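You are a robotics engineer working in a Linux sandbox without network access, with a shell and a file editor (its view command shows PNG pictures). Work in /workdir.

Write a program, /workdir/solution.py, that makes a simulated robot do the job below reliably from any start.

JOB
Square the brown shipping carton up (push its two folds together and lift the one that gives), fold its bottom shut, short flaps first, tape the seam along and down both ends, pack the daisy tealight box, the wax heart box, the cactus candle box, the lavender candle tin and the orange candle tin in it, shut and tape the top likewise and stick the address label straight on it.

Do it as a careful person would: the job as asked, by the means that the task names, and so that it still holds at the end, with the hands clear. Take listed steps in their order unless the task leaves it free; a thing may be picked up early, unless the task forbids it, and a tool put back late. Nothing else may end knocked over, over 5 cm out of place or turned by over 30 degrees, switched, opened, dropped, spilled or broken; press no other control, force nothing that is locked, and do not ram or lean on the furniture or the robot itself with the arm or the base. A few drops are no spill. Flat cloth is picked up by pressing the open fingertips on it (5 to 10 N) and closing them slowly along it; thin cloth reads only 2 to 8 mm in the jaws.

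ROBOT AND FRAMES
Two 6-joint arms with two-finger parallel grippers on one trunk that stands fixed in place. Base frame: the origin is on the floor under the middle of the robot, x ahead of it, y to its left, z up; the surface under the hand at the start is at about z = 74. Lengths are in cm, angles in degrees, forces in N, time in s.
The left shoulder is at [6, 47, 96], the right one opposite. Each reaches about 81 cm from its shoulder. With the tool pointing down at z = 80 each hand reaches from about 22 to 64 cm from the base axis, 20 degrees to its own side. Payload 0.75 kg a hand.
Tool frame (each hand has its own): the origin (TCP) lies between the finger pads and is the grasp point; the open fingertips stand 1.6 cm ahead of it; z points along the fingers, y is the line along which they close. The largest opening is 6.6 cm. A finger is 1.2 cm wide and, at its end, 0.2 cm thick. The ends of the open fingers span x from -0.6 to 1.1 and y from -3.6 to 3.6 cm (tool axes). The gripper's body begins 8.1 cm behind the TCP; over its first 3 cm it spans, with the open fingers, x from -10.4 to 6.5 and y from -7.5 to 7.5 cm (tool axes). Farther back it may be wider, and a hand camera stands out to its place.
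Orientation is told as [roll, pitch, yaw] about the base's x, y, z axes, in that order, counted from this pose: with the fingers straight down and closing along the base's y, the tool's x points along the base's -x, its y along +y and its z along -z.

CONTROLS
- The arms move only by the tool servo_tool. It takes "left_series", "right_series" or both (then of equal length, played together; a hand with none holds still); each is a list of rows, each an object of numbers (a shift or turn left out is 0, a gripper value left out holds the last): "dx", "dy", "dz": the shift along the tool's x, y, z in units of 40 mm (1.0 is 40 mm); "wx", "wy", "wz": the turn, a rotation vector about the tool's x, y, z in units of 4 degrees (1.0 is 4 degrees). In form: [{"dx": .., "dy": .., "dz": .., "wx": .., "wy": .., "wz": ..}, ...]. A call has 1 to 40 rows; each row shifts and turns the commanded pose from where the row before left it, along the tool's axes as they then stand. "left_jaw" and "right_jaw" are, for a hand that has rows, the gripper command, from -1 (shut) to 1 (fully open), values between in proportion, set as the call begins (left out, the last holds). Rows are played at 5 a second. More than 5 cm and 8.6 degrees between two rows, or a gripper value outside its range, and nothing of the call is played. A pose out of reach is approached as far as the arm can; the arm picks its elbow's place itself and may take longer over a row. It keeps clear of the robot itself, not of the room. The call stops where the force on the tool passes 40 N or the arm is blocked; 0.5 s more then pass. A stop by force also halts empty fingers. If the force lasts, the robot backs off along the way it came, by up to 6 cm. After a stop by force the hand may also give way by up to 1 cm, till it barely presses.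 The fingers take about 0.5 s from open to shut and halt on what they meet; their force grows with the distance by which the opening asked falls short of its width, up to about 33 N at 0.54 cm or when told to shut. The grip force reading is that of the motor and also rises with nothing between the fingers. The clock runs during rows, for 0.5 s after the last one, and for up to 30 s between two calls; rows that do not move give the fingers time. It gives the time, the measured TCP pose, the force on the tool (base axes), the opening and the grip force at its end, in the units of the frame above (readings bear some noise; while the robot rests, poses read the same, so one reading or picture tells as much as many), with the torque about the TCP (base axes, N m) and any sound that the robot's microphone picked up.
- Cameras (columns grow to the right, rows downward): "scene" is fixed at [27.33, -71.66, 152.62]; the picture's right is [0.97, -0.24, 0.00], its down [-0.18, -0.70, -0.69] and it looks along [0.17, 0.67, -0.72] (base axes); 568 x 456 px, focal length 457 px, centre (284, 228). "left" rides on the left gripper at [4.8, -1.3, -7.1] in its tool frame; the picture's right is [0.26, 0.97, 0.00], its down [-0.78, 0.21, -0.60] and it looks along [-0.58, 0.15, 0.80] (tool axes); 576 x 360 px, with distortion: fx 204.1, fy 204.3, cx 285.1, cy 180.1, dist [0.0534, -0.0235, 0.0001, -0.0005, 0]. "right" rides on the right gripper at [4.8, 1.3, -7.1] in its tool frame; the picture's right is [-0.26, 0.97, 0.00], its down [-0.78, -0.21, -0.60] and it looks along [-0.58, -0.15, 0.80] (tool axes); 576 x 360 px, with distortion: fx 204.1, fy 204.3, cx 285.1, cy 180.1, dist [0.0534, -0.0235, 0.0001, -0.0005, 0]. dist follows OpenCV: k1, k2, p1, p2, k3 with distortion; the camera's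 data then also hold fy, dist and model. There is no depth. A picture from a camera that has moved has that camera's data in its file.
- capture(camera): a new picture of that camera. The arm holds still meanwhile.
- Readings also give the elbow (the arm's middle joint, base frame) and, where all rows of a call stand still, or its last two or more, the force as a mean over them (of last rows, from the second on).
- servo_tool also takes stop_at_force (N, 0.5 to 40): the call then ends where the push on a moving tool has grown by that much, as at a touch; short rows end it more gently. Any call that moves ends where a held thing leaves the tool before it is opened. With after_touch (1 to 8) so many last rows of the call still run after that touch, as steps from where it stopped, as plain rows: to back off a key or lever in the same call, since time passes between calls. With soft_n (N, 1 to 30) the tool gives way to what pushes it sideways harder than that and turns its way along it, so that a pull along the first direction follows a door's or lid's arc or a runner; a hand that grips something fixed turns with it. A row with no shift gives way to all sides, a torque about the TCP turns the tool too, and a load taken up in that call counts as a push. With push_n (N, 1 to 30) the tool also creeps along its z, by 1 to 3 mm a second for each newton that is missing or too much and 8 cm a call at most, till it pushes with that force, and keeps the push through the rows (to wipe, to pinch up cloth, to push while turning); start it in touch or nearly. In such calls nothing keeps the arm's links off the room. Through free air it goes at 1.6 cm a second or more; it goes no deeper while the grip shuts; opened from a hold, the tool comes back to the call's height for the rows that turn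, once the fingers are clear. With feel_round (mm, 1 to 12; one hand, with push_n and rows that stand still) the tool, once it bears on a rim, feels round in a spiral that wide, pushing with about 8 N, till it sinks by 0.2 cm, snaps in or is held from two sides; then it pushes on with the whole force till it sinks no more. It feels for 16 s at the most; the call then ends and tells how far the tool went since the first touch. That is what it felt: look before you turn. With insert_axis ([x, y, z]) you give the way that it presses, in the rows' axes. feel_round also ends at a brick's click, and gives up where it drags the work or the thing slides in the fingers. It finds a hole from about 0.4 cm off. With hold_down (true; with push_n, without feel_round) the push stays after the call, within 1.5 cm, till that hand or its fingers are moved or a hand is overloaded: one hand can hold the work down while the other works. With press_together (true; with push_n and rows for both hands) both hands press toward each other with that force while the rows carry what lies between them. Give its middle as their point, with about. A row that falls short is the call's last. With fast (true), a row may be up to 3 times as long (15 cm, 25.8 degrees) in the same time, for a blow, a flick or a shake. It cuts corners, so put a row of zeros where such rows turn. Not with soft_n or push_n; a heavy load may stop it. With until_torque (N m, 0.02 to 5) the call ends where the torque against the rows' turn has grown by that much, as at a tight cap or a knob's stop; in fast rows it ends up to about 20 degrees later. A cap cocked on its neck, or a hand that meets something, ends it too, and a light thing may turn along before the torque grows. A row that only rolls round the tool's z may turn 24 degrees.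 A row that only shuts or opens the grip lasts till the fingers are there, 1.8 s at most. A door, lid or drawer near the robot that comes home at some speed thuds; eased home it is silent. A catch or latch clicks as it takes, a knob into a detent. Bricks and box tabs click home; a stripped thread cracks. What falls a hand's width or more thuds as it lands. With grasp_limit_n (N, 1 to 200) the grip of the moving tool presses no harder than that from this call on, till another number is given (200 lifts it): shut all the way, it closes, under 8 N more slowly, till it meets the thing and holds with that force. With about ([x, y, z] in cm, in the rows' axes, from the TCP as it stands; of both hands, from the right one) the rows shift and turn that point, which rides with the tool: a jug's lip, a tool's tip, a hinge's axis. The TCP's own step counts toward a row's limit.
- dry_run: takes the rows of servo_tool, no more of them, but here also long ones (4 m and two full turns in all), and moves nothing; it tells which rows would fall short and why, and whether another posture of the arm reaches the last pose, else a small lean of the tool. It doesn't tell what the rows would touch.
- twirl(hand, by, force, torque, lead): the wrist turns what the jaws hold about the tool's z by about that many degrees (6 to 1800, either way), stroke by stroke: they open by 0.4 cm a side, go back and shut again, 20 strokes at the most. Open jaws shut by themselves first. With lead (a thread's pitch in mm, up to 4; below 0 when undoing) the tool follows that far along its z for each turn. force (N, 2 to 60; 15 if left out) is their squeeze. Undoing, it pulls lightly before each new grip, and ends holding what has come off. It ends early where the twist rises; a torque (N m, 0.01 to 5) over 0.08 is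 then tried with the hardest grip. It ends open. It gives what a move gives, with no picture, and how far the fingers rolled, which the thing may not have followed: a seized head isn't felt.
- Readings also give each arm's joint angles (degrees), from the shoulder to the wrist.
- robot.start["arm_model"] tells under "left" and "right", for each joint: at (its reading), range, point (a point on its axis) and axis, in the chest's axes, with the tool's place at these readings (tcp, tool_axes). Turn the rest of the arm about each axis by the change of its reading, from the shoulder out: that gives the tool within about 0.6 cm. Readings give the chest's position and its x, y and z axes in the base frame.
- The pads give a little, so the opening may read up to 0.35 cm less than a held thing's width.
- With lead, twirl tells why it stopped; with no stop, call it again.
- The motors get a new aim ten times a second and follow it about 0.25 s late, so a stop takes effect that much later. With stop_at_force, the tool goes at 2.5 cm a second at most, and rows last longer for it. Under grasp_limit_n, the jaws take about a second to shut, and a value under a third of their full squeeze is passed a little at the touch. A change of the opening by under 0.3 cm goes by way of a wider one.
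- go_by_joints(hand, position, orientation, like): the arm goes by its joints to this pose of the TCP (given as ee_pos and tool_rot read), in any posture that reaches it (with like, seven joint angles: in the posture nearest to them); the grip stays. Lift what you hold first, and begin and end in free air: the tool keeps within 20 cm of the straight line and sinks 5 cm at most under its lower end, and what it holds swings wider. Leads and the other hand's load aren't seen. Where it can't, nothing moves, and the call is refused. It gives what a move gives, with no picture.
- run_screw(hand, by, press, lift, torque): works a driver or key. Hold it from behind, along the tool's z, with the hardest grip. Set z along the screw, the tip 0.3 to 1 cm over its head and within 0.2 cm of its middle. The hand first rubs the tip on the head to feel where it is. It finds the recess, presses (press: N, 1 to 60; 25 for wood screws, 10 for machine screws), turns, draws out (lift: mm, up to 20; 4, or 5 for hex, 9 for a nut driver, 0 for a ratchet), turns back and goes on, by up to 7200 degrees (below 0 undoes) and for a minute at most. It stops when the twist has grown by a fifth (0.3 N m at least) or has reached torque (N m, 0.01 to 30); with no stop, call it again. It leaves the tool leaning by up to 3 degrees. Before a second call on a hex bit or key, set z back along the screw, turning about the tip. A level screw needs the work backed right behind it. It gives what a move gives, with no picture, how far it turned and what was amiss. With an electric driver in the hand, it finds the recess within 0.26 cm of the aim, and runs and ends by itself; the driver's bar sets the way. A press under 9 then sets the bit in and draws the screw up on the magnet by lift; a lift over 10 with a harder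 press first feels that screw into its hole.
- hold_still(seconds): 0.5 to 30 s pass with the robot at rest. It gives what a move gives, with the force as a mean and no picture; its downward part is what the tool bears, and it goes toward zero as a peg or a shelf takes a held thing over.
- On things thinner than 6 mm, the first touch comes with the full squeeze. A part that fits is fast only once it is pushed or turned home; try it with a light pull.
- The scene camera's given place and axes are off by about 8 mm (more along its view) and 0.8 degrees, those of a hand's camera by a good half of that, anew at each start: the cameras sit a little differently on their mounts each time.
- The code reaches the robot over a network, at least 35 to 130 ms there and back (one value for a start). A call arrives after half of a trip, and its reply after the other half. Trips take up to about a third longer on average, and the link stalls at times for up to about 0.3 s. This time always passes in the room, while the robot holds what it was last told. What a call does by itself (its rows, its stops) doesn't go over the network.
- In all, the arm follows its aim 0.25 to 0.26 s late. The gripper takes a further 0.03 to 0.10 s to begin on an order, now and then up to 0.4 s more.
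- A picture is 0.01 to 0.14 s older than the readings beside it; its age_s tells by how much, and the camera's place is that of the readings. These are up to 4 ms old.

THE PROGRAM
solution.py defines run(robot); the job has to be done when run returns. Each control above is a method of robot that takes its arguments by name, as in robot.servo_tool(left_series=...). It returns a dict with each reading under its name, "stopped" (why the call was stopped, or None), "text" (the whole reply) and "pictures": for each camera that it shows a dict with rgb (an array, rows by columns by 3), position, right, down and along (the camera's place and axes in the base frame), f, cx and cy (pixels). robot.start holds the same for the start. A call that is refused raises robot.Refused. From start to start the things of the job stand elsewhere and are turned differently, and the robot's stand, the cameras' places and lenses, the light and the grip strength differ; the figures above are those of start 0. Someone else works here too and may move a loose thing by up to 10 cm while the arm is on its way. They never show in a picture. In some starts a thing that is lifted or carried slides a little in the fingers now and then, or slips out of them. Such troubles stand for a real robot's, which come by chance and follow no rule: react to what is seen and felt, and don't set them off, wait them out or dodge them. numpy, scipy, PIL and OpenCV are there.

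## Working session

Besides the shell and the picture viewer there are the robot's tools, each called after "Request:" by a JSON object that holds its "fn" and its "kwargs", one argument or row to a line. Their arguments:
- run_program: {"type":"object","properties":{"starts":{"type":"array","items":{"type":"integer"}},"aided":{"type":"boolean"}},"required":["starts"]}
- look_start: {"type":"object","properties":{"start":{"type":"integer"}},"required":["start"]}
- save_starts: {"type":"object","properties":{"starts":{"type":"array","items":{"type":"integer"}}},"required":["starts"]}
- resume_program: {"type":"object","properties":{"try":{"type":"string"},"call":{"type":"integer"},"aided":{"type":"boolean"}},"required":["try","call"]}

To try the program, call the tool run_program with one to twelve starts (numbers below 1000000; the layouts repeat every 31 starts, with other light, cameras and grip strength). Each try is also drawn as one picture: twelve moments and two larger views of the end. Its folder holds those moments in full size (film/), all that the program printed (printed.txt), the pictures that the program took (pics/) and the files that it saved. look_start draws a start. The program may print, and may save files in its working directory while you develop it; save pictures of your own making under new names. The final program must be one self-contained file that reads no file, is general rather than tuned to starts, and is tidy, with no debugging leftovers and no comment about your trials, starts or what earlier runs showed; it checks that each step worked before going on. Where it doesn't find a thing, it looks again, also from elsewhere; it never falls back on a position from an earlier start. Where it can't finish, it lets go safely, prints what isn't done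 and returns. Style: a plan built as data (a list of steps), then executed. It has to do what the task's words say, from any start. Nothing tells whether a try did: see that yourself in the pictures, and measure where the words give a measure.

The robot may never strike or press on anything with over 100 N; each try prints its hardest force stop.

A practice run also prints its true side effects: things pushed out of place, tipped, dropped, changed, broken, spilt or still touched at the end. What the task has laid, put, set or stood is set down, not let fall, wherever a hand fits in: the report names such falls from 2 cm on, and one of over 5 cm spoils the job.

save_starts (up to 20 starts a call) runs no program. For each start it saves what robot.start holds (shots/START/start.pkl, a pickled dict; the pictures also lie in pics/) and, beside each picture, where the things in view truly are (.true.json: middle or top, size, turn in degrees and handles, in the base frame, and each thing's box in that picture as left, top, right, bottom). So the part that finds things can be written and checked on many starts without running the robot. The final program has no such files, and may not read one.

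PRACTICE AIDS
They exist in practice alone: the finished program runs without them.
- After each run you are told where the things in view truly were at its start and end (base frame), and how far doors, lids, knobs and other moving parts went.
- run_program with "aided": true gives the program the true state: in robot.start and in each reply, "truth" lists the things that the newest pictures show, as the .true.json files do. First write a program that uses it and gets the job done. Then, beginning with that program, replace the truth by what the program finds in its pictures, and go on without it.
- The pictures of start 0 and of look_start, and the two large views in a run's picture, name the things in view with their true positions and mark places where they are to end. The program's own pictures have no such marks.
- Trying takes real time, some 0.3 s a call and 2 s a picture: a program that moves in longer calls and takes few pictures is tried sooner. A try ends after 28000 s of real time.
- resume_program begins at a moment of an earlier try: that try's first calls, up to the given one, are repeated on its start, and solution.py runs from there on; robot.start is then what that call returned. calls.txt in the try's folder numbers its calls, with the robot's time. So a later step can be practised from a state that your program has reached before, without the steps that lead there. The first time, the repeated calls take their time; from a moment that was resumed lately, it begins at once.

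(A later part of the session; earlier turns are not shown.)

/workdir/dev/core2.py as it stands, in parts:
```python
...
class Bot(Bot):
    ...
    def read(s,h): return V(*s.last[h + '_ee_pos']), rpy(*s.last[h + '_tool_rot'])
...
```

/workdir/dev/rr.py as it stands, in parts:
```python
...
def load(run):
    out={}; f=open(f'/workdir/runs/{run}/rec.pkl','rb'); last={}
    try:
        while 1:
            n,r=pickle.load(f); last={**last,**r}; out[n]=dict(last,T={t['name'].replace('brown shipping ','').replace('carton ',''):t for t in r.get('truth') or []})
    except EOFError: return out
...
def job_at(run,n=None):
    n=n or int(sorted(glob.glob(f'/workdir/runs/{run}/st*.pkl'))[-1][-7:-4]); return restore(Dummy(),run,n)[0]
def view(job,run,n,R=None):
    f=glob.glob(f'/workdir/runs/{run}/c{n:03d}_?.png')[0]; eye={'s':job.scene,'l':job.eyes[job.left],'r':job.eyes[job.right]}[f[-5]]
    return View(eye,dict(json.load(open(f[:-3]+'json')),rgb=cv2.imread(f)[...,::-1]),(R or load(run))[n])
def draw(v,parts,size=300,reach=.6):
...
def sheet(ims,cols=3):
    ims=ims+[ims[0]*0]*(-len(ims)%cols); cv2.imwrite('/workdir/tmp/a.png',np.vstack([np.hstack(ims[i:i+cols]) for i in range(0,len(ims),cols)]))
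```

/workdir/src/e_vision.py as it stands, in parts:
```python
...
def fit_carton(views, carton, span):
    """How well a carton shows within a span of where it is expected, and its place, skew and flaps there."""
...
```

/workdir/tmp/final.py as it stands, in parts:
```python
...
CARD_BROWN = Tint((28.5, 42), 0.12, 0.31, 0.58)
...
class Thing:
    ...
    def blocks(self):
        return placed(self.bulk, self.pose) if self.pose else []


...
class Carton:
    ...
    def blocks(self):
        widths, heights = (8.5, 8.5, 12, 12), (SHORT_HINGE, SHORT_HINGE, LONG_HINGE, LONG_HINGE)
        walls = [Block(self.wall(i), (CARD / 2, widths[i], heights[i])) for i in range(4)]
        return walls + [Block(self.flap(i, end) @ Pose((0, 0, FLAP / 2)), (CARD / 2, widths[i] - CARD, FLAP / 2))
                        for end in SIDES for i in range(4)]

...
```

View /workdir/tmp/a.png

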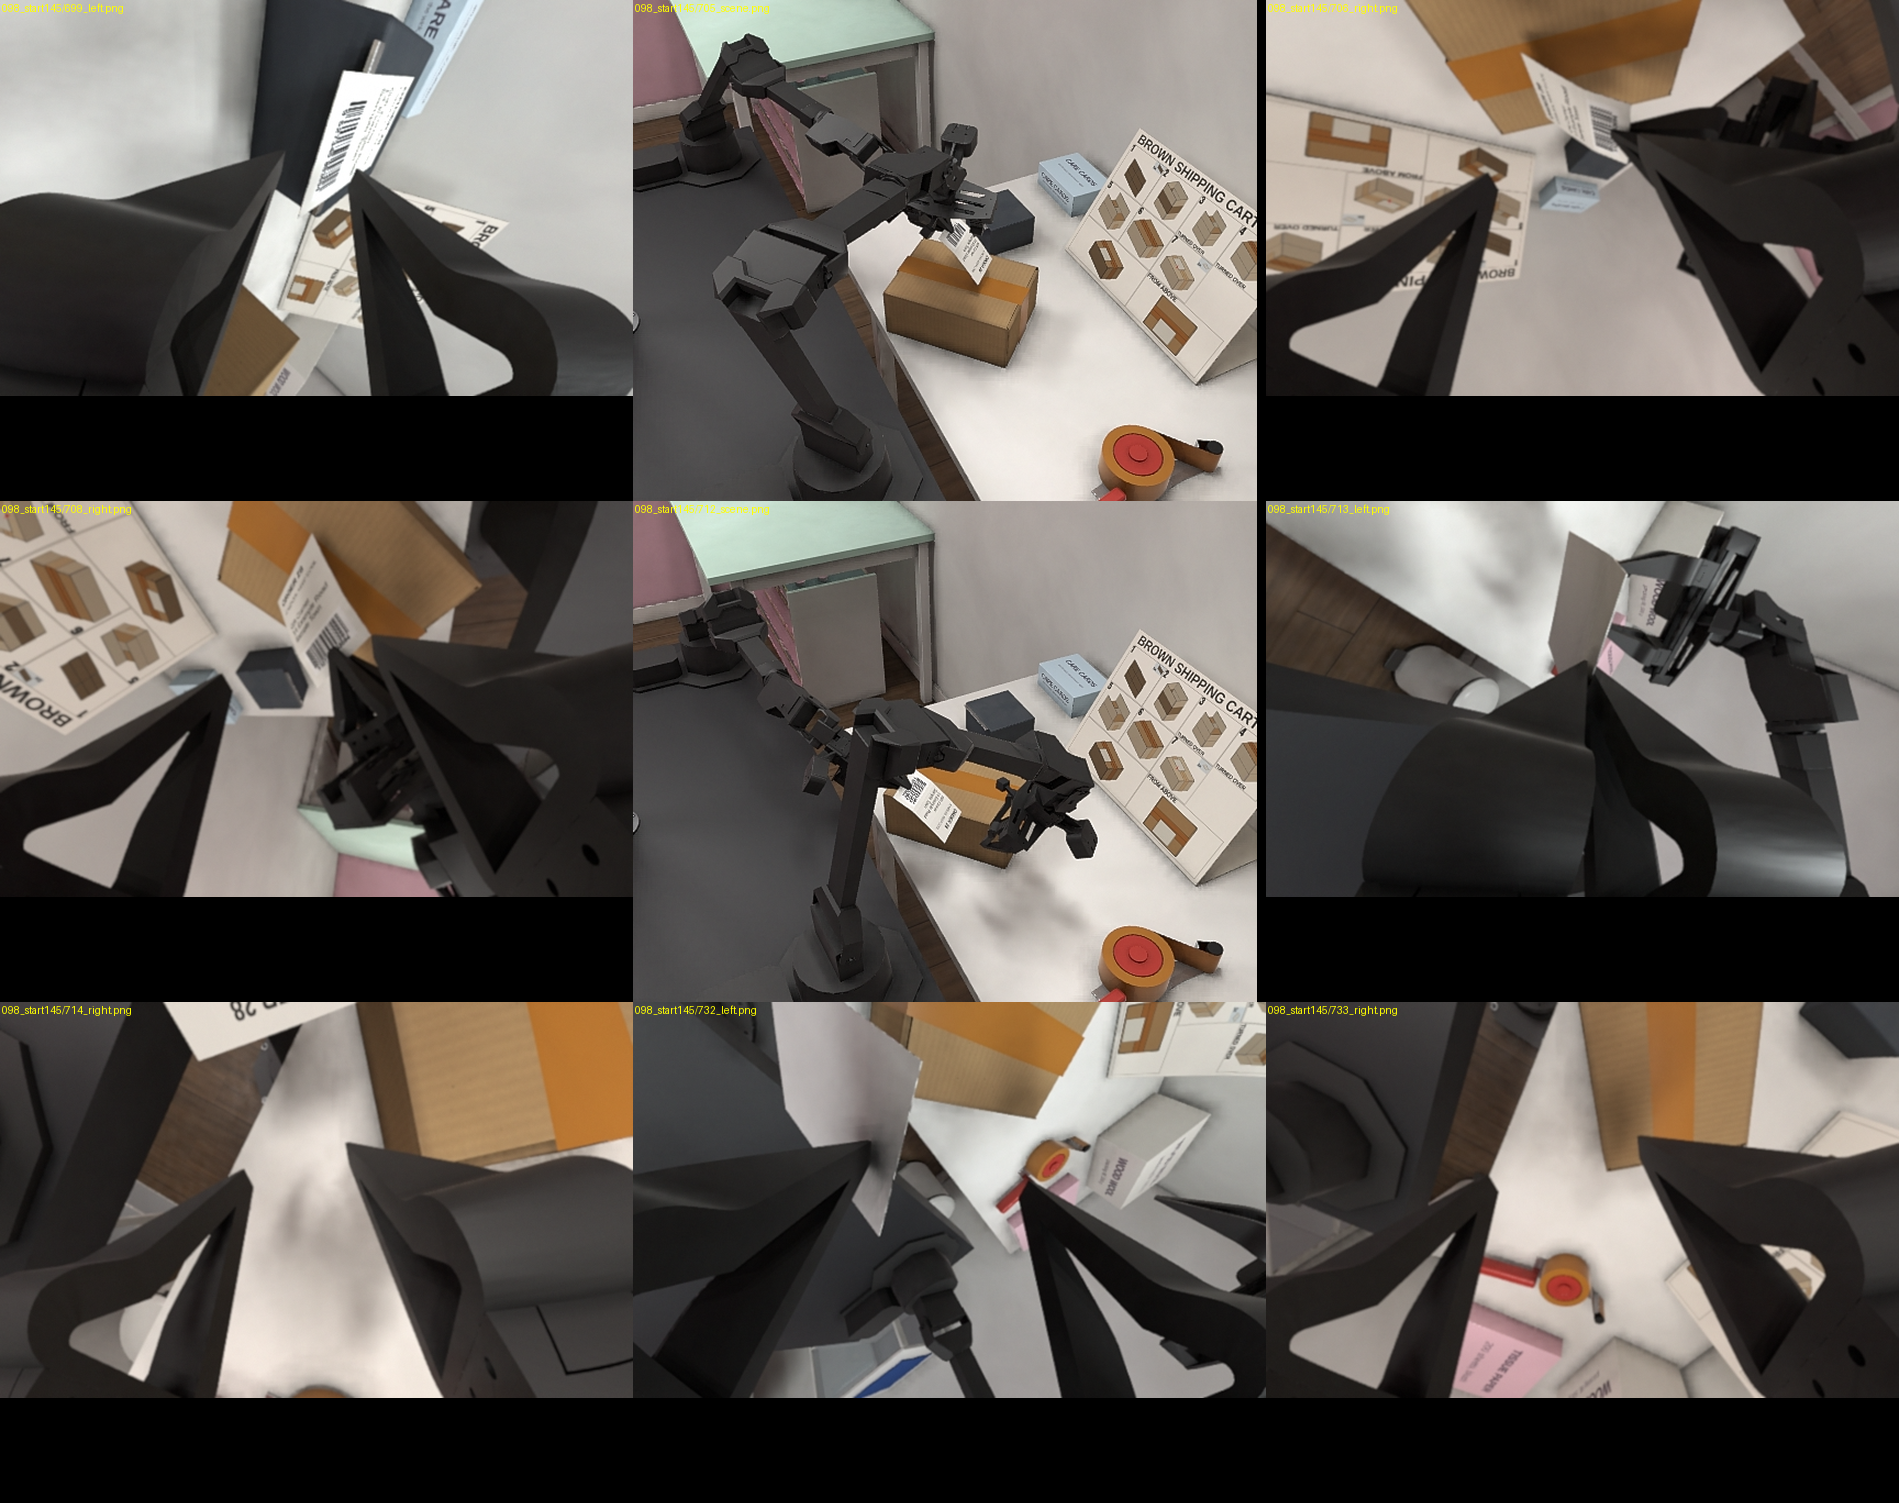

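```bash
cd /workdir && cp solution.py tmp/clean_098.py && dev/b TRIES=2 && cat src/f_job.py
```

```text
# ---------------------------------------------------------------------------------------------------------------------
# What the robot knows of the job, and how it keeps that up to date
# ---------------------------------------------------------------------------------------------------------------------

FREE_DEPTH = 39.0  # of the table, in front of the leaflet and the supplies
REST_POSTURES = lattice(range(0, 81, 10), (-28,), (112,), (0,), (70,), (0,))


class Job:
    def __init__(self, robot):
        self.body = Body(robot)
        self.left, self.right = self.body.arms
        self.scene = Eye("scene")
        self.eyes = {arm: Eye(arm.name, arm) for arm in self.body.arms}
        self.lookout = vec(*robot.start["pictures"]["scene"]["position"])
        self.edge = find_front_edge(View(self.scene, robot.start["pictures"]["scene"], robot.start))
        self.left_edge = 50.0
        self.carton = None
        self.gun, self.feeder, self.label, self.goods = tape_gun(), label_feeder(), address_label(), goods()
        self.wanted = [self.feeder, *self.goods]  # the things that are still to be fetched
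        self.held = {}   # for each hand, the thing that it holds
        self.homes = {}  # for each thing that has been picked up, the tool's way down to where it was
        self.gun_home = None  # where the tape gun lay at first
        self.unexplored = []  # where the things that have not been found yet may stand
        self.calibrated = False

    def obstacles(self, *without):
        leaflet = Pose((self.edge + FREE_DEPTH, -17, TABLE), turn(Y, 30)) @ Pose((10, 0, 20))
        fixtures = [TABLE_TOP, PLATFORM, Block(leaflet, (10, 28, 22)),
                    Block(Pose((self.edge + FREE_DEPTH + 14, -85, TABLE)), (15, 21, 22)),
                    Block(Pose((50, -95, TABLE)), (30, 22, 6)), *self.unexplored]
        without = (None, *without, *self.held.values())
        things = [thing for thing in (self.carton, *self.standing()) if thing not in without]
        return [block for block in fixtures if block not in without] + [b for thing in things for b in thing.blocks()]

    def table_spots(self):
        return lattice(self.edge + np.arange(1, FREE_DEPTH + 14, 1.4), np.arange(-70, self.left_edge, 1.4), (TABLE,))

    def look(self, *arms, scene=True):
        eyes = [self.scene] * scene + [self.eyes[arm] for arm in arms]
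        return [View(eye, self.body.robot.capture(camera=eye.name)["pictures"][eye.name], self.body.reading)
                for eye in eyes]

    def shadow(self, arm, q, target):
        """For a stack of joint angles, how much around a target the arm hides from the scene camera."""
        centres, radii = arm.hull(q, arm.hand_balls(WIDE))
        rays = unit(target + lattice(*[(-12, 0, 12)] * 2, (-4, 8)) - self.lookout)
        offsets = centres - self.lookout
        aside = (offsets ** 2).sum(-1, keepdims=True) - (offsets @ rays.T) ** 2
        return (aside < (radii[:, None] + 1) ** 2).any(1).mean(1)

    def rest(self, *arms):
        """Fold arms away, out of the scene camera's sight of the work."""
        for arm in arms:
            cost = self.shadow(arm, REST_POSTURES, vec(self.edge + 18, -12, TABLE + 4)) + REST_POSTURES[:, 0] / 1000
            if np.abs(REST_POSTURES[cost.argmin()] - arm.q).max() > 5:
                self.body.travel(arm, REST_POSTURES[cost.argmin()], self.obstacles())

    def outlooks(self, arm, target, distance):
        """Joint angles, and tool attitudes, from which the hand's camera sees a target past its fingers."""
        attitudes = ATTITUDES[ATTITUDES[:, 2, 2] < -0.45][::3]
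        q, stretch = arm.solve(target - attitudes @ vec(0.28 * (10 - distance), 0, distance), attitudes)
        kept = np.flatnonzero(arm.comfort(q, stretch) > 1)
        if len(kept):
            kept = kept[self.body.clearance(arm, q[kept], self.obstacles(), WIDE) > 4]
        return q[kept], attitudes[kept]

    def face(self, arm, target, distance=20, swerve=0, side=Z):
        """Turn a hand's camera on a target: from a side of it, and about swerve degrees off the present direction."""
        for farther in (0, 6, 14, 25):
            q, attitudes = self.outlooks(arm, target, distance + farther)
            if len(q):
                cost = (np.abs(angle_between(attitudes, arm.pose.R) - swerve) / 200 + attitudes[..., 2] @ side
                        + np.abs(q - arm.q).max(1) / 600 + self.shadow(arm, q, target))
                self.body.travel(arm, q[cost.argmin()], self.obstacles())
                if arm.opening != WIDE and not len(arm.load):
                    self.body.set_jaws(arm, WIDE)
                return

    def standing(self):
        return [thing for thing in (self.gun, self.feeder, *self.goods) if thing.pose]

    def screened(self, views, thing):
        """The views, knowing that the other things may hide this one."""
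        screens = [block for other in (self.carton, *self.standing()) if other is not thing for block in other.blocks()]
        return [view.past(screens) for view in views]

    def is_gone(self, thing, views):
        """Whether one of the views shows that a thing is not where it is thought to be."""
        blocks, paint = thing.parts[0]
        return any(view.votes(paint, thing.pose(core_of(blocks))).mean() < -0.6 for view in self.screened(views, thing))

    def confirm(self, thing, arm):
        """A last look with a hand that is about to take a thing."""
        if self.is_gone(thing, self.look(arm, scene=False)):
            raise Trouble(f"the {thing.name} has been moved")

    def find(self, thing, views):
        """Bring the pose of a thing up to date; where the views do not show it, look again from elsewhere."""
        def look_at(point):
            arm = self.left if point[1] > -5 and thing is not self.gun else self.right
            self.face(arm, point, swerve=50)
            return self.screened(self.look(arm), thing)

        spots = self.table_spots() + thing.height * Z
        spots = spots[gap_to(self.obstacles(TABLE_TOP, thing, *self.unexplored), spots[:, None], 0) > 0.5]
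        spots[self.carton.surrounds(spots)] += FLOOR * Z
        near = spots[np.linalg.norm(spots - thing.pose.p, axis=1) < 14] if thing.pose else spots
        sweep = [thing.pose.p] if thing.pose else []
        sweep += [vec(self.edge + ahead, y, TABLE) for y in ((-55, -30) if thing is self.gun else (15, -10))
                  for ahead in (12, 30)]
        for target in (None, *sweep):
            views, options = (self.screened(views, thing), near) if target is None else (look_at(target), spots)
            likeliest = search(views, thing.parts, options, thing.yaws)
            if pose := fit_thing(views, thing, likeliest) or find_thing(look_at(likeliest.p), thing, options):
                thing.pose = pose
                return
        raise Trouble(f"the {thing.name} is not to be seen")

    def survey_carton(self, swerve=0, outward=0.0):
        """Step back from the carton and measure it with all cameras: from above, or from out beyond its ends."""
        for change in (swerve, 50, 50):
            for arm in self.body.arms:
                pose = self.carton.pose
                self.face(arm, pose(-4 * arm.sign, 0, 0), 26, change, Z - outward * arm.sign * pose.R[:, 0])
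            views = self.look(*self.body.arms)
            if carton := find_carton(views, self.carton):
                self.carton = carton
                return views
        raise Trouble("the carton is not to be seen in the shape that it should have")

    def confirm_carton(self):
        """A last look, past the hands that are about to touch it, to see that the carton is still in its place."""
        views, expected = self.look(*self.body.arms), self.carton.pose
        carton = find_carton(views, self.carton)
        if not carton:
            matched, carton = fit_carton(views, self.carton, 0)
            if matched < 0.2:
                raise Trouble("the carton is not to be seen")
        if np.linalg.norm(carton.pose.p - expected.p) > 1.2 or angle_between(carton.pose.R, expected.R) > 5:
            self.carton = carton
            raise Trouble("the carton has been moved")


def spot_flat_carton(job):
    """Find the flat carton, its bottom flaps toward the robot, with the scene camera."""
    flat = Carton(Pose(R=turn(X, -90)), skew=88)
    views = job.look()
    spots = job.table_spots()[::2] + (flat.resting().pose.p[2] - TABLE) * Z
    rough = search(views, [(flat.blocks(), CARD_BROWN)], spots, range(48, 133, 6))
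    job.carton, matched = calibrate([job.scene], views, flat.at(rough @ flat.pose))
    if matched < 0.6:
        raise Trouble("the flat carton is not to be seen")
    return views


def learn_arms(job):
    """Picture the flat carton from many sides with each hand, and learn from that where hands and cameras truly are."""
    job.rest(job.right, job.left)
    views, seen_at = spot_flat_carton(job), job.carton.pose
    job.unexplored = [Block(level(*seen_at(side * 57, 0, 0)[:2], TABLE, seen_at.yaw), (40, 60, 7.6)) for side in SIDES]
    for arm in job.body.arms:
        options = [job.outlooks(arm, seen_at(along, 0, 0), distance) for along in (-8, 8) for distance in (15, 24)]
        q, attitudes = (np.concatenate(column) for column in zip(*options))
        chosen = [np.abs(q[:, 5]).argmin()]
        while len(chosen) < 7:
            chosen.append(np.min([angle_between(attitudes, attitudes[index]) + 0.3 * np.abs(q - q[index])[:, :5].sum(1)
                                  for index in chosen], 0).argmax())
        while chosen:
            chosen.sort(key=lambda index: np.abs(q[index] - arm.q).max())
            job.body.travel(arm, q[chosen.pop(0)], job.obstacles(), WIDE)
            views += job.look(arm, scene=False)
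        job.rest(arm)
    spot_flat_carton(job)
    if np.linalg.norm(job.carton.pose(12, 0, 0) - seen_at(12, 0, 0)) > 0.6:
        raise Trouble("the carton has been moved")
    job.carton, matched = calibrate([job.scene, *job.eyes.values()], views, job.carton)
    job.edge = find_front_edge(views[0])
    for arm in job.body.arms:
        job.body.anchor(arm)
    log('   cal', round(matched, 2), job.edge, *(np.r_[a.zero_error, a.base_error].round(1) for a in job.body.arms))
    if matched < 0.75:
        raise Trouble("the pictures of the carton do not agree")
    job.calibrated = True


def survey_table(job):
    """Find the tape gun, the label feeder and the goods."""
    if job.right not in job.held:
        job.face(job.right, vec(job.edge + 20, -52, TABLE))
        job.find(job.gun, job.look(job.right))
    job.rest(job.right)
    views = job.look()
    for ahead in (14, 30) if job.wanted else ():
        job.face(job.left, vec(job.edge + ahead, 14, TABLE), 22, swerve=40)
        views += job.look(job.left, scene=False)
    if job.unexplored:
        job.left_edge = find_table_edge(views, Y, np.arange(50, 10, -0.25), job.edge + np.arange(2, 45))
        log('   left edge', job.left_edge)
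    for thing in job.wanted:
        if thing not in job.held.values():
            job.find(thing, views)
    job.unexplored = []
```

Request:
{"fn": "run_program", "kwargs": {
  "starts": [142,143,144,145,148],
  "aided": true
}}

```text
start 142: the program ran to its end; ended at 1444 s after 723 calls; force stops 0; side effects: none; picture: runs/099_start142/film.png
truly, at the start (base frame, cm): brown shipping carton middle [39.7, -12.4, 74.2], turned -82.0 degrees; daisy tealight box middle [39.8, 20.1, 75.2], turned -25.0 degrees; brown shipping carton inside top [35.3, -13.1, 82.8], turned -82.0 degrees; wax heart box middle [28.7, 15.2, 75.3], turned -85.0 degrees; cactus candle box middle [30.0, 6.1, 76.0], turned -100.0 degrees; lavender candle tin middle [43.9, 6.1, 75.9], turned 92.0 degrees; orange candle tin middle [54.2, 25.0, 75.9], turned -9.0 degrees; address label middle [53.0, 10.6, 81.5], turned -80.0 degrees; label feeder middle [55.6, 11.0, 77.7], turned -80.0 degrees; brown shipping carton left bottom flap middle [30.3, -10.3, 74.9], turned to 0.0 degrees (shut 90.0, open 0.0); brown shipping carton front bottom flap middle [30.5, -13.8, 74.2], turned to 0.0 degrees (shut 90.0, open 0.0); brown shipping carton left wall middle [39.2, -9.0, 74.9], turned to 2.0 degrees (shut 90.0, open 0.0); brown shipping carton left top flap middle [48.1, -7.7, 74.9], turned to 0.0 degrees (shut 90.0, open 0.0); brown shipping carton back bottom flap middle [33.0, -30.6, 75.2], turned to 0.0 degrees (shut 90.0, open 0.0); brown shipping carton back wall middle [42.2, -29.3, 75.2], turned to 178.0 degrees (shut 90.0, open 0.0); brown shipping carton front top flap middle [49.0, -11.1, 74.2], turned to 0.0 degrees (shut 90.0, open 0.0)
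truly, at the end (base frame, cm): brown shipping carton middle [46.8, -10.8, 79.2], turned -49.0 degrees; address label middle [36.1, -18.0, 84.5], turned -139.0 degrees; red tape gun middle [41.9, -59.8, 76.9], turned -3.0 degrees; brown shipping carton right top flap middle [45.5, -22.5, 83.9], turned to 89.9 degrees (shut 90.0, open 0.0); brown shipping carton back top flap middle [37.1, -19.5, 84.3], turned to 90.2 degrees (shut 90.0, open 0.0); brown shipping carton right wall middle [48.3, -25.8, 79.2], turned to 89.7 degrees (shut 90.0, open 0.0); brown shipping carton back wall middle [33.8, -22.3, 79.2], turned to 90.3 degrees (shut 90.0, open 0.0); brown shipping carton front top flap middle [43.6, -13.7, 84.3], turned to 90.2 degrees (shut 90.0, open 0.0); brown shipping carton left top flap middle [35.2, -10.7, 83.9], turned to 89.9 degrees (shut 90.0, open 0.0)
truly, parts that move: brown shipping carton left bottom flap turns from 90 (shut) to 0 (open) degrees: 0 at the start, 0 to 150.7 on the way, 89.7 at the end; brown shipping carton front bottom flap turns from 90 (shut) to 0 (open) degrees: 0 at the start, 0 to 90.3 on the way, 90 at the end; brown shipping carton left wall turns from 90 (shut) to 0 (open) degrees: 2 at the start, 2 to 135 on the way, 89.7 at the end; brown shipping carton left top flap turns from 90 (shut) to 0 (open) degrees: 0 at the start, 0 to 141.3 on the way, 89.9 at the end; brown shipping carton back bottom flap turns from 90 (shut) to 0 (open) degrees: 0 at the start, 0 to 90.4 on the way, 90 at the end; brown shipping carton back wall turns from 90 (shut) to 0 (open) degrees: 178 at the start, 45 to 178 on the way, 90.3 at the end; brown shipping carton front top flap turns from 90 (shut) to 0 (open) degrees: 0 at the start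, -85.5 to 90.3 on the way, 90.2 at the end; brown shipping carton back top flap turns from 90 (shut) to 0 (open) degrees: 0 at the start, -89.3 to 90.3 on the way, 90.2 at the end

start 143: the program ran to its end; ended at 239 s after 120 calls; force stops 2, the hardest at 41 N; side effects: none; picture: runs/099_start143/film.png
truly, at the start (base frame, cm): brown shipping carton middle [44.5, -8.2, 74.2], turned -85.0 degrees; daisy tealight box middle [43.9, 28.3, 75.2], turned -94.0 degrees; brown shipping carton inside top [40.1, -8.6, 82.8], turned -85.0 degrees; wax heart box middle [34.9, 22.8, 75.3], turned -31.0 degrees; cactus candle box middle [38.5, 12.0, 76.0], turned 35.0 degrees; lavender candle tin middle [50.1, 14.0, 75.9], turned 69.0 degrees; orange candle tin middle [52.2, 28.8, 75.9], turned -87.0 degrees; address label middle [61.6, 16.9, 81.5], turned -94.0 degrees; brown shipping carton left bottom flap middle [35.3, -5.4, 74.9], turned to 0.0 degrees (shut 90.0, open 0.0); brown shipping carton front bottom flap middle [35.1, -9.0, 74.2], turned to 0.0 degrees (shut 90.0, open 0.0); brown shipping carton left wall middle [44.2, -4.7, 74.9], turned to 2.0 degrees (shut 90.0, open 0.0); brown shipping carton back bottom flap middle [36.5, -25.9, 75.2], turned to 0.0 degrees (shut 90.0, open 0.0); brown shipping carton back wall middle [45.9, -25.2, 75.2], turned to 178.0 degrees (shut 90.0, open 0.0); brown shipping carton left top flap middle [53.2, -4.0, 74.9], turned to 0.0 degrees (shut 90.0, open 0.0); brown shipping carton front top flap middle [53.9, -7.5, 74.2], turned to 0.0 degrees (shut 90.0, open 0.0); brown shipping carton back top flap middle [55.2, -24.4, 75.2], turned to 0.0 degrees (shut 90.0, open 0.0)
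truly, at the end (base frame, cm): brown shipping carton middle [44.5, -8.2, 74.2], turned -85.0 degrees; daisy tealight box middle [43.9, 28.3, 75.2], turned -94.0 degrees; brown shipping carton inside top [40.1, -8.6, 82.8], turned -85.0 degrees; wax heart box middle [35.2, 22.5, 75.3], turned -32.0 degrees; cactus candle box middle [38.2, 12.3, 76.0], turned 35.0 degrees; lavender candle tin middle [50.1, 14.0, 75.9], turned 69.0 degrees; orange candle tin middle [52.2, 28.8, 75.9], turned -87.0 degrees; address label middle [61.6, 16.9, 81.5], turned -94.0 degrees; label feeder middle [64.2, 16.7, 77.7], turned -94.0 degrees; tissue paper box middle [49.8, -81.0, 76.5], turned -92.0 degrees; care cards box middle [87.8, 24.0, 77.0], turned -92.0 degrees; red tape gun middle [52.8, -44.8, 76.9], turned -2.0 degrees; brown shipping carton left top flap middle [53.2, -4.0, 74.9], turned to 0.0 degrees (shut 90.0, open 0.0); brown shipping carton left wall middle [44.2, -4.7, 74.9], turned to 2.0 degrees (shut 90.0, open 0.0); brown shipping carton front top flap middle [53.9, -7.5, 74.2], turned to 0.0 degrees (shut 90.0, open 0.0); brown shipping carton left bottom flap middle [35.3, -5.4, 74.9], turned to 0.0 degrees (shut 90.0, open 0.0)
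truly, parts that move: brown shipping carton left bottom flap turns from 90 (shut) to 0 (open) degrees: 0 at the start, 0 to 0 on the way, 0 at the end; brown shipping carton front bottom flap turns from 90 (shut) to 0 (open) degrees: 0 at the start, 0 to 0 on the way, 0 at the end; brown shipping carton left wall turns from 90 (shut) to 0 (open) degrees: 2 at the start, 2 to 2 on the way, 2 at the end; brown shipping carton back bottom flap turns from 90 (shut) to 0 (open) degrees: 0 at the start, 0 to 0 on the way, 0 at the end; brown shipping carton back wall turns from 90 (shut) to 0 (open) degrees: 178 at the start, 178 to 178 on the way, 178 at the end; brown shipping carton left top flap turns from 90 (shut) to 0 (open) degrees: 0 at the start, 0 to 0 on the way, 0 at the end; brown shipping carton front top flap turns from 90 (shut) to 0 (open) degrees: 0 at the start, 0 to 0 on the way, 0 at the end; brown shipping carton back top flap turns from 90 (shut) to 0 (open) degrees: 0 at the start, 0 to 0 on the way, 0 at the end

start 144: the program ran to its end; ended at 1338 s after 675 calls; force stops 0; side effects: none; picture: runs/099_start144/film.png
truly, at the start (base frame, cm): brown shipping carton middle [37.3, -20.1, 74.2], turned -65.0 degrees; daisy tealight box middle [39.7, 14.1, 75.2], turned -81.0 degrees; brown shipping carton inside top [33.2, -22.0, 82.8], turned -65.0 degrees; wax heart box middle [29.7, 13.4, 75.3], turned 89.0 degrees; cactus candle box middle [31.8, 1.3, 76.0], turned 94.0 degrees; lavender candle tin middle [45.3, 2.0, 75.9], turned 132.0 degrees; orange candle tin middle [48.6, 14.5, 75.9], turned -14.0 degrees; address label middle [60.1, 4.8, 81.5], turned -126.0 degrees; brown shipping carton back wall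 middle [44.4, -35.5, 75.2], turned to 178.0 degrees (shut 90.0, open 0.0); brown shipping carton back bottom flap middle [35.9, -39.5, 75.2], turned to 0.0 degrees (shut 90.0, open 0.0); brown shipping carton back top flap middle [52.9, -31.6, 75.2], turned to 0.0 degrees (shut 90.0, open 0.0); brown shipping carton right bottom flap middle [37.7, -42.5, 74.5], turned to -0.0 degrees (shut 90.0, open 0.0); brown shipping carton right top flap middle [54.0, -35.0, 74.5], turned to -0.0 degrees (shut 90.0, open 0.0); brown shipping carton left wall middle [35.8, -16.9, 74.9], turned to 2.0 degrees (shut 90.0, open 0.0); brown shipping carton front bottom flap middle [28.7, -24.1, 74.2], turned to 0.0 degrees (shut 90.0, open 0.0); brown shipping carton front top flap middle [45.8, -16.2, 74.2], turned to 0.0 degrees (shut 90.0, open 0.0)
truly, at the end (base frame, cm): brown shipping carton middle [46.4, -11.3, 79.2], turned -50.0 degrees; address label middle [35.0, -18.0, 84.5], turned -141.0 degrees; brown shipping carton back top flap middle [36.5, -19.8, 84.3], turned to 90.2 degrees (shut 90.0, open 0.0); brown shipping carton right top flap middle [44.8, -23.0, 83.9], turned to 89.9 degrees (shut 90.0, open 0.0); brown shipping carton back wall middle [33.2, -22.6, 79.2], turned to 90.5 degrees (shut 90.0, open 0.0); brown shipping carton left top flap middle [34.7, -10.9, 83.9], turned to 89.9 degrees (shut 90.0, open 0.0); brown shipping carton front top flap middle [43.1, -14.1, 84.3], turned to 90.2 degrees (shut 90.0, open 0.0); brown shipping carton right wall middle [47.6, -26.3, 79.2], turned to 89.5 degrees (shut 90.0, open 0.0); brown shipping carton left wall middle [31.9, -7.7, 79.2], turned to 89.5 degrees (shut 90.0, open 0.0)
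truly, parts that move: brown shipping carton back wall turns from 90 (shut) to 0 (open) degrees: 178 at the start, 45 to 178 on the way, 90.5 at the end; brown shipping carton back bottom flap turns from 90 (shut) to 0 (open) degrees: 0 at the start, -0.5 to 90.4 on the way, 90 at the end; brown shipping carton back top flap turns from 90 (shut) to 0 (open) degrees: 0 at the start, -89.9 to 90.3 on the way, 90.2 at the end; brown shipping carton right bottom flap turns from 90 (shut) to 0 (open) degrees: -0 at the start, -0 to 154.5 on the way, 89.8 at the end; brown shipping carton right top flap turns from 90 (shut) to 0 (open) degrees: -0 at the start, -0 to 139.5 on the way, 89.9 at the end; brown shipping carton left wall turns from 90 (shut) to 0 (open) degrees: 2 at the start, 2 to 135 on the way, 89.5 at the end; brown shipping carton front bottom flap turns from 90 (shut) to 0 (open) degrees: 0 at the start, -0.7 to 90.4 on the way, 90 at the end; brown shipping carton front top flap turns from 90 (shut) to 0 (open) degrees: 0 at the start, -83.7 to 90.3 on the way, 90.2 at the end

start 145: the program ran to its end; ended at 1460 s after 705 calls; force stops 0; side effects: none; picture: runs/099_start145/film.png
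truly, at the start (base frame, cm): brown shipping carton middle [51.1, -18.5, 74.2], turned -96.0 degrees; daisy tealight box middle [40.4, 10.0, 75.2], turned 85.0 degrees; brown shipping carton inside top [46.7, -18.0, 82.8], turned -96.0 degrees; wax heart box middle [30.9, 9.6, 75.3], turned -54.0 degrees; cactus candle box middle [32.2, -2.2, 76.0], turned -49.0 degrees; lavender candle tin middle [47.1, -1.5, 75.9], turned -106.0 degrees; orange candle tin middle [51.3, 14.8, 75.9], turned 28.0 degrees; address label middle [55.8, 3.0, 81.5], turned -90.0 degrees; brown shipping carton left bottom flap middle [42.6, -14.1, 74.9], turned to 0.0 degrees (shut 90.0, open 0.0); brown shipping carton front bottom flap middle [41.8, -17.5, 74.2], turned to 0.0 degrees (shut 90.0, open 0.0); brown shipping carton back bottom flap middle [40.1, -34.4, 75.2], turned to 0.0 degrees (shut 90.0, open 0.0); brown shipping carton left wall middle [51.5, -15.0, 74.9], turned to 2.0 degrees (shut 90.0, open 0.0); brown shipping carton right bottom flap middle [40.1, -38.0, 74.5], turned to -0.0 degrees (shut 90.0, open 0.0); label feeder middle [58.4, 3.0, 77.7], turned -90.0 degrees; brown shipping carton back wall middle [49.4, -35.4, 75.2], turned to 178.0 degrees (shut 90.0, open 0.0); brown shipping carton left top flap middle [60.4, -15.9, 74.9], turned to 0.0 degrees (shut 90.0, open 0.0)
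truly, at the end (base frame, cm): brown shipping carton middle [46.2, -11.4, 79.2], turned -49.0 degrees; address label middle [35.3, -18.2, 84.5], turned -139.0 degrees; brown shipping carton back top flap middle [36.4, -20.0, 84.3], turned to 90.2 degrees (shut 90.0, open 0.0); brown shipping carton left top flap middle [34.5, -11.2, 83.9], turned to 90.0 degrees (shut 90.0, open 0.0); brown shipping carton back wall middle [33.1, -22.8, 79.2], turned to 89.8 degrees (shut 90.0, open 0.0); brown shipping carton right top flap middle [44.9, -23.0, 83.9], turned to 90.0 degrees (shut 90.0, open 0.0); brown shipping carton front top flap middle [43.0, -14.3, 84.3], turned to 90.2 degrees (shut 90.0, open 0.0); brown shipping carton left wall middle [31.6, -8.0, 79.2], turned to 90.2 degrees (shut 90.0, open 0.0); brown shipping carton right wall middle [47.7, -26.3, 79.2], turned to 90.2 degrees (shut 90.0, open 0.0)
truly, parts that move: brown shipping carton left bottom flap turns from 90 (shut) to 0 (open) degrees: 0 at the start, 0 to 147.8 on the way, 89.7 at the end; brown shipping carton front bottom flap turns from 90 (shut) to 0 (open) degrees: 0 at the start, 0 to 90.5 on the way, 90 at the end; brown shipping carton back bottom flap turns from 90 (shut) to 0 (open) degrees: 0 at the start, 0 to 90.4 on the way, 90 at the end; brown shipping carton left wall turns from 90 (shut) to 0 (open) degrees: 2 at the start, 2 to 135 on the way, 90.2 at the end; brown shipping carton right bottom flap turns from 90 (shut) to 0 (open) degrees: -0 at the start, -0 to 152.7 on the way, 89.7 at the end; brown shipping carton back wall turns from 90 (shut) to 0 (open) degrees: 178 at the start, 45 to 178 on the way, 89.8 at the end; brown shipping carton left top flap turns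 from 90 (shut) to 0 (open) degrees: 0 at the start, 0 to 141.3 on the way, 90 at the end; brown shipping carton front top flap turns from 90 (shut) to 0 (open) degrees: 0 at the start, -84.1 to 90.3 on the way, 90.2 at the end

start 148: the program ran to its end; ended at 1415 s after 702 calls; force stops 0; side effects: none; picture: runs/099_start148/film.png
truly, at the start (base frame, cm): brown shipping carton middle [44.4, -6.3, 74.2], turned -89.0 degrees; daisy tealight box middle [50.2, 30.9, 75.2], turned -7.0 degrees; brown shipping carton inside top [39.9, -6.3, 82.8], turned -89.0 degrees; wax heart box middle [37.9, 27.1, 75.3], turned -48.0 degrees; cactus candle box middle [34.7, 13.4, 76.0], turned 159.0 degrees; lavender candle tin middle [43.2, 12.8, 75.9], turned 151.0 degrees; orange candle tin middle [72.4, 30.1, 75.9], turned -179.0 degrees; address label middle [60.8, 16.5, 81.5], turned -77.0 degrees; brown shipping carton left bottom flap middle [35.3, -2.8, 74.9], turned to 0.0 degrees (shut 90.0, open 0.0); brown shipping carton front bottom flap middle [35.0, -6.3, 74.2], turned to 0.0 degrees (shut 90.0, open 0.0); brown shipping carton left wall middle [44.3, -2.7, 74.9], turned to 2.0 degrees (shut 90.0, open 0.0); brown shipping carton back bottom flap middle [35.1, -23.3, 75.2], turned to 0.0 degrees (shut 90.0, open 0.0); brown shipping carton back wall middle [44.5, -23.2, 75.2], turned to 178.0 degrees (shut 90.0, open 0.0); brown shipping carton left top flap middle [53.3, -2.7, 74.9], turned to 0.0 degrees (shut 90.0, open 0.0); brown shipping carton right bottom flap middle [35.6, -26.8, 74.5], turned to -0.0 degrees (shut 90.0, open 0.0); brown shipping carton front top flap middle [53.7, -6.2, 74.2], turned to 0.0 degrees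 (shut 90.0, open 0.0)
truly, at the end (base frame, cm): brown shipping carton middle [46.4, -11.6, 79.2], turned -48.0 degrees; address label middle [35.4, -18.4, 84.5], turned -138.0 degrees; brown shipping carton back top flap middle [36.7, -20.3, 84.3], turned to 90.3 degrees (shut 90.0, open 0.0); brown shipping carton left top flap middle [34.7, -11.6, 83.9], turned to 90.0 degrees (shut 90.0, open 0.0); brown shipping carton back wall middle [33.5, -23.2, 79.2], turned to 90.1 degrees (shut 90.0, open 0.0); brown shipping carton front top flap middle [43.2, -14.5, 84.3], turned to 90.2 degrees (shut 90.0, open 0.0); brown shipping carton right top flap middle [45.3, -23.2, 83.9], turned to 90.0 degrees (shut 90.0, open 0.0); brown shipping carton left wall middle [31.8, -8.4, 79.2], turned to 89.9 degrees (shut 90.0, open 0.0); brown shipping carton right wall middle [48.1, -26.4, 79.2], turned to 89.9 degrees (shut 90.0, open 0.0)
truly, parts that move: brown shipping carton left bottom flap turns from 90 (shut) to 0 (open) degrees: 0 at the start, 0 to 147.2 on the way, 89.7 at the end; brown shipping carton front bottom flap turns from 90 (shut) to 0 (open) degrees: 0 at the start, 0 to 90.7 on the way, 90 at the end; brown shipping carton left wall turns from 90 (shut) to 0 (open) degrees: 2 at the start, 2 to 135 on the way, 89.9 at the end; brown shipping carton back bottom flap turns from 90 (shut) to 0 (open) degrees: 0 at the start, 0 to 90.7 on the way, 90 at the end; brown shipping carton back wall turns from 90 (shut) to 0 (open) degrees: 178 at the start, 45 to 178 on the way, 90.1 at the end; brown shipping carton left top flap turns from 90 (shut) to 0 (open) degrees: 0 at the start, 0 to 141.6 on the way, 90 at the end; brown shipping carton right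 bottom flap turns from 90 (shut) to 0 (open) degrees: -0 at the start, -0 to 155.2 on the way, 89.8 at the end; brown shipping carton front top flap turns from 90 (shut) to 0 (open) degrees: 0 at the start, -86.1 to 90.3 on the way, 90.2 at the end
```

```bash
cd /workdir; dev/tr 099 | cut -c1-240; dev/sp 099_start143 30 80 | cut -c1-200 | tail -22; tail -42 runs/099_start145/log.txt | cut -c1-200
```

```text
#### runs/099_start142
  [553 t=1095.0 step 21:] #581 !!TROUBLE the tape gun has not followed the carton tape_seam/run/stick/roll d=[0.7 -0.3 -0] dyaw=1 tilt 90 lW 90 B:?,90,?,? T:90,90,90,90
FINISHED
wall 1837 cpu 83
#### runs/099_start143
  [49 t=115.4 step 2:] #62 !!TROUBLE a move ended early: stopped in row 8 (left hand) make_room/shift_good/move/stroke/play d=[0.1 -0.2 0] dyaw=0 tilt 0 lW 2 B:0,?,0,0 T:0,?,0,?
  [49 t=115.4 step 2:] #98 !!TROUBLE a move ended early: stopped in row 8 (left hand) make_room/shift_good/move/stroke/play d=[0.1 -0.2 0] dyaw=0 tilt 0 lW 2 B:0,?,0,0 T:0,?,0,?
FAILED make room for the carton
wall 223 cpu 17
#### runs/099_start144
FINISHED
wall 1697 cpu 74
#### runs/099_start145
  [601 t=1233.7 step 21:]  TEXT 620 ['heard: snap, rip']
  [601 t=1233.7 step 21:]  TEXT 638 ['heard: snap, rip']
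FINISHED
wall 1767 cpu 72
#### runs/099_start148
  [336 t=722.8 step 14:] #341 !!TROUBLE the wax heart box has been moved pack/hand_over/shift_good/pick_up/hover_over d=[0 0.2 -0] dyaw=0 tilt 90 lW 90 rW 90 B:?,?,?,? T:0,0,-48,-52
  [589 t=1198.3 step 21:]  TEXT 610 ['heard: snap, rip']
FINISHED
wall 1732 cpu 76
 find orange [52 28.8] 0 [0.06 0.04 0] 0.88 1.0
 state d=[0.1 -0.2 0] dyaw=0 tilt 0 lW 2 B:0,?,?,? T:0,?,0,? wax he [-5.5 91.1 0] -29
== mark 49 t=115.4 cpu=7 next 2: make room for the carton
 squaring place 1.6 0.7 [0 3] 0
 spot [34.25 26.75 76] 330 1.5 1.5
 grasp left cactus [38 12] 1.5 0
 find cactus [38.4 11.8] 36 [0.08 0.09 2.56] 1.0 1.0
#57 down cactus l 0 in tool [0.5 0.2 1.6] in carton [29.2 -1.4 4.1] yaw -60 tilt 0 w 6.59 lag [0 0 -0] d=[0.1 -0.2 0] dyaw=0
#62 !!TROUBLE a move ended early: stopped in row 8 (left hand) make_room/shift_good/move/stroke/play d=[0.1 -0.2 0] dyaw=0 tilt 0 lW 2 B:0,?,0,0 T:0,?
 carton 0 [45 -16.8] 95 88 [0 0 0 0] 0.04 0.98
 find tape g [43.2 -46.2] -1 [0.08 0.07 0.53] 0.98 1.0
 find label [61.5 16.9] -3 [0.04 0.04 0.48] 0.84 1.0
 find daisy [41.7 30.8] -3 [0.14 0.19 3.45] 0.59 0.83
 find wax he [40.4 -68.7] -2 [0.09 0.13 2.61] 0.4 1.0
 find wax he [40.6 -68.3] -2 [0.11 0.08 1.89] 0.51 1.0
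 find cactus [38.1 11.9] 37 [0.08 0.1 2.44] 0.86 0.96
 find lavend [49.9 13.9] 0 [0.04 0.07 0] 0.89 1.0
 find orange [52.1 28.8] 0 [0.07 0.05 0] 0.93 1.0
 squaring place 1.6 0.7 [0 3] 0
 spot [34.25 23.75 76] 330 1.5 1.4
 grasp left cactus [38 12] 1.5 0
 find cactus [38.2 11.8] 35 [0.08 0.09 2.57] 1.0 1.0
#632 tape [  4.4   5.2   0.  -15.    9.    0.7   0. ] est [ 4.1 -1.1  6.8] -14 true [5.8 0.3 6.4] -17 rips 1  
#633 tape [  7.6   5.2   0.  -15.    9.    0.7   0. ] est [ 7.3 -0.9  6.7] -14 true [9.1 0.4 6.4] -17 rips 1  
#634 tape [ 10.6   5.2   0.  -15.    9.    0.7   0. ] est [10.3 -0.9  6.7] -14 true [12.2  0.4  6.4] -18 rips 1  
#636 tape [12.6  2.6 90.  66.   0.   0.   0. ] est [13.6 -1.7  2.8] 66 true [13.9 -1.4  1. ] 62 rips 0  
#637 tape [12.4  2.6 90.  66.   5.   0.   0. ] est [13.  -1.5  2.9] 68 true [13.9 -0.5  0.4] 61 rips 1  
  TEXT 638 ['heard: snap, rip']
#638 tape [12.4  1.6 90.  65.   6.5  0.7  0. ] est [12.9 -1.5  1.9] 67 true [13.9 -0.5 -0.6] 60 rips 1 SNAP 
#639 far wall d=[ 0.3  0.2 -0. ] dyaw=0 tilt 90 lW 90 rW 90 B:?,?,?,? T:90,90,90,90 lag [ 0.  -0.  -0.3] [-0.1 -0.5 -0.2]
#640 tape [12.4  1.6 90.  50.   4.5  1.   0. ] est [12.4 -1.4  1.9] 52 true [14.  -0.3 -0.3] 45 rips 0  
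#641 tape [12.4  1.6 90.  42.   4.5  1.   0. ] est [12.3 -1.3  1.9] 44 true [14.3 -0.3 -0.2] 37 rips 0 SNAP 
   state d=[ 0.3  0.2 -0. ] dyaw=0 tilt 90 lW 90 rW 90 B:?,?,?,? T:90,90,90,90
== mark 643 t=1327.9 cpu=67 next 22: put the tape gun back
   find tape g [ 37.7 -64.5] 9 [0.08 0.06 0.38] 0.96 0.83
   astray [ 1.2 -0.7  0. ] -1
   state d=[ 0.3  0.2 -0. ] dyaw=0 tilt 90 lW 90 rW 90 B:?,?,?,? T:90,90,90,90
== mark 649 t=1344.4 cpu=69 next 23: check the top's tape
   carton 0 [ 39.8 -17.1] 132 0 [90. 90. 90. 90.] 0.06 0.87
   taped [0.03 0.04 0.05 0.05]
   state d=[ 0.1  0.1 -0. ] dyaw=-1 tilt 90 lW 90 rW 90 B:?,?,?,? T:90,90,90,90
== mark 660 t=1367.6 cpu=69 next 24: take the address label
   find label  [55.9  3. ] 0 [0.04 0.04 0.5 ] 0.72 1.0
#671 label up d=[ 0.1  0.1 -0. ] dyaw=-1 tilt 90 rW 90 B:?,?,?,? T:90,90,90,90 lag [0. 0. 0.] [-0.1 -0.1  0. ]
   state d=[ 0.1  0.1 -0. ] dyaw=-1 tilt 90 rW 90 B:?,?,?,? T:90,90,90,90
== mark 671 t=1392.7 cpu=70 next 25: lay the address label on the carton
   label in hand [ 0.    0.09 -0.46 -2.53] [0.11 0.11 1.13 0.73] 0.86
   label in hand [ 0.04  0.02 -0.44 -2.51] [0.09 0.09 0.83 0.53] 0.8
   carton 0 [ 39.9 -17. ] 131 0 [90. 90. 90. 90.] 0.07 0.71
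   carton 0 [ 39.9 -17. ] 131 0 [90. 90. 90. 90.] 0.06 0.82
#683 label over d=[ 0.1  0.2 -0. ] dyaw=-0 tilt 90 rW 90 B:?,?,?,? T:?,90,90,90 lag [-0.1 -0.1  0. ] [0. 0. 0.]
#686 label laid d=[ 0.   0.2 -0. ] dyaw=-0 tilt 90 rW 90 B:?,?,?,? T:?,90,90,90 lag [ 0.1 -0.1  0.6] [-0.   0.1  0.1]
   state d=[ 0.   0.2 -0. ] dyaw=-0 tilt 90 rW 90 B:?,?,?,? T:?,90,90,90
== mark 689 t=1430.8 cpu=72 next 26: press the address label on
   carton 0 [ 39.8 -17.1] 132 0 [90. 90. 90. 90.] 0.05 0.84
   find addres [ 35.4 -18.3] 131 [0.04 0.04 0.51] 0.89 1.0
   label (array([2.04, 4.07, 5.22]), np.float64(-0.6))
#703 truly addres r 0 in tool [ 2.7 -3.1 21.4] in carton [2.2 4.1 5.3] yaw 89 tilt 0 w 6.58 lag [ 0.  -0.   0.1] 
   state d=[-0.   0.1 -0. ] dyaw=-1 tilt 90 lW 90 rW 90 B:?,?,?,? T:90,90,90,90
== mark 703 t=1449.6 cpu=72 next 27: take the hands clear
   state d=[-0.   0.1 -0. ] dyaw=-1 tilt 90 lW 90 rW 90 B:?,?,?,? T:90,90,90,90
== mark 705 t=1459.8 cpu=72 next 28: END
FINISHED
wall 1767 cpu 72
```

```bash
cd /workdir && ls runs/099_start145/c67[2-9]*.png runs/099_start145/c68[0-3]*.png; cat > tmp/x.py <<'E'
exec(open('/workdir/dev/rr.py').read())
run='099_start145'; R=load(run); job=job_at(run,671)
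ns=sorted(int(f[-9:-6]) for f in glob.glob(f'/workdir/runs/{run}/c6[78]*.png') if 671<int(f[-9:-6])<=683)
ims=[]
vs=[view(job,run,n,R) for n in ns[:3]]
for span in (0,15):
    m,c=fit_carton(vs,job.carton,span); ims+=[draw(v,[(c.blocks(),CARD_BROWN)]) for v in vs]
vs=[view(job,run,n,R) for n in ns[3:]]
for span in (0,15):
    m,c2=fit_carton(vs,c,span); ims+=[draw(v,[(c2.blocks(),CARD_BROWN)]) for v in vs]
sheet(ims)
E
python3 tmp/x.py; cat runs/09[0-9]_*/log.txt | grep "^   find \(daisy\|wax\|cactus\|lavend\|orange\|label\)" | awk '{m=$(NF-1); s=$NF; if (s>0.7) {b=int(m*20)/20; h[b]++}} END{for (k in h) print k,h[k]}' | sort -n | tr '\n' ';'; echo;  cat runs/09[0-9]_*/log.txt | grep "^   carton 0" | awk '{m=$NF; b=int(m*20)/20; h[b]++} END{for (k in h) print k,h[k]}' | sort -n | tr '\n' ';'
```

```text
runs/099_start145/c674_s.png
runs/099_start145/c675_r.png
runs/099_start145/c677_r.png
runs/099_start145/c681_s.png
runs/099_start145/c682_l.png
runs/099_start145/c683_r.png
   carton 0 [ 39.9 -17. ] 131 0 [90. 90. 90. 90.] 0.07 0.71
   carton 15 [ 39.9 -17. ] 131 0 [90. 90. 90. 90.] 0.07 0.71
   carton 0 [ 39.9 -17. ] 131 0 [90. 90. 90. 90.] 0.06 0.82
   carton 15 [ 38.1 -14.9] 131 0 [90. 90. 90. 90.] 0.12 0.46
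0.15 2;0.25 6;0.3 6;0.35 7;0.4 6;0.45 2;0.5 14;0.55 18;0.6 29;0.65 30;0.7 80;0.75 128;0.8 158;0.85 218;0.9 187;0.95 119;1 216;
0.1 1;0.3 2;0.35 8;0.4 33;0.45 67;0.5 63;0.55 37;0.6 28;0.65 60;0.7 111;0.75 244;0.8 412;0.85 619;0.9 545;0.95 249;1 32;
```

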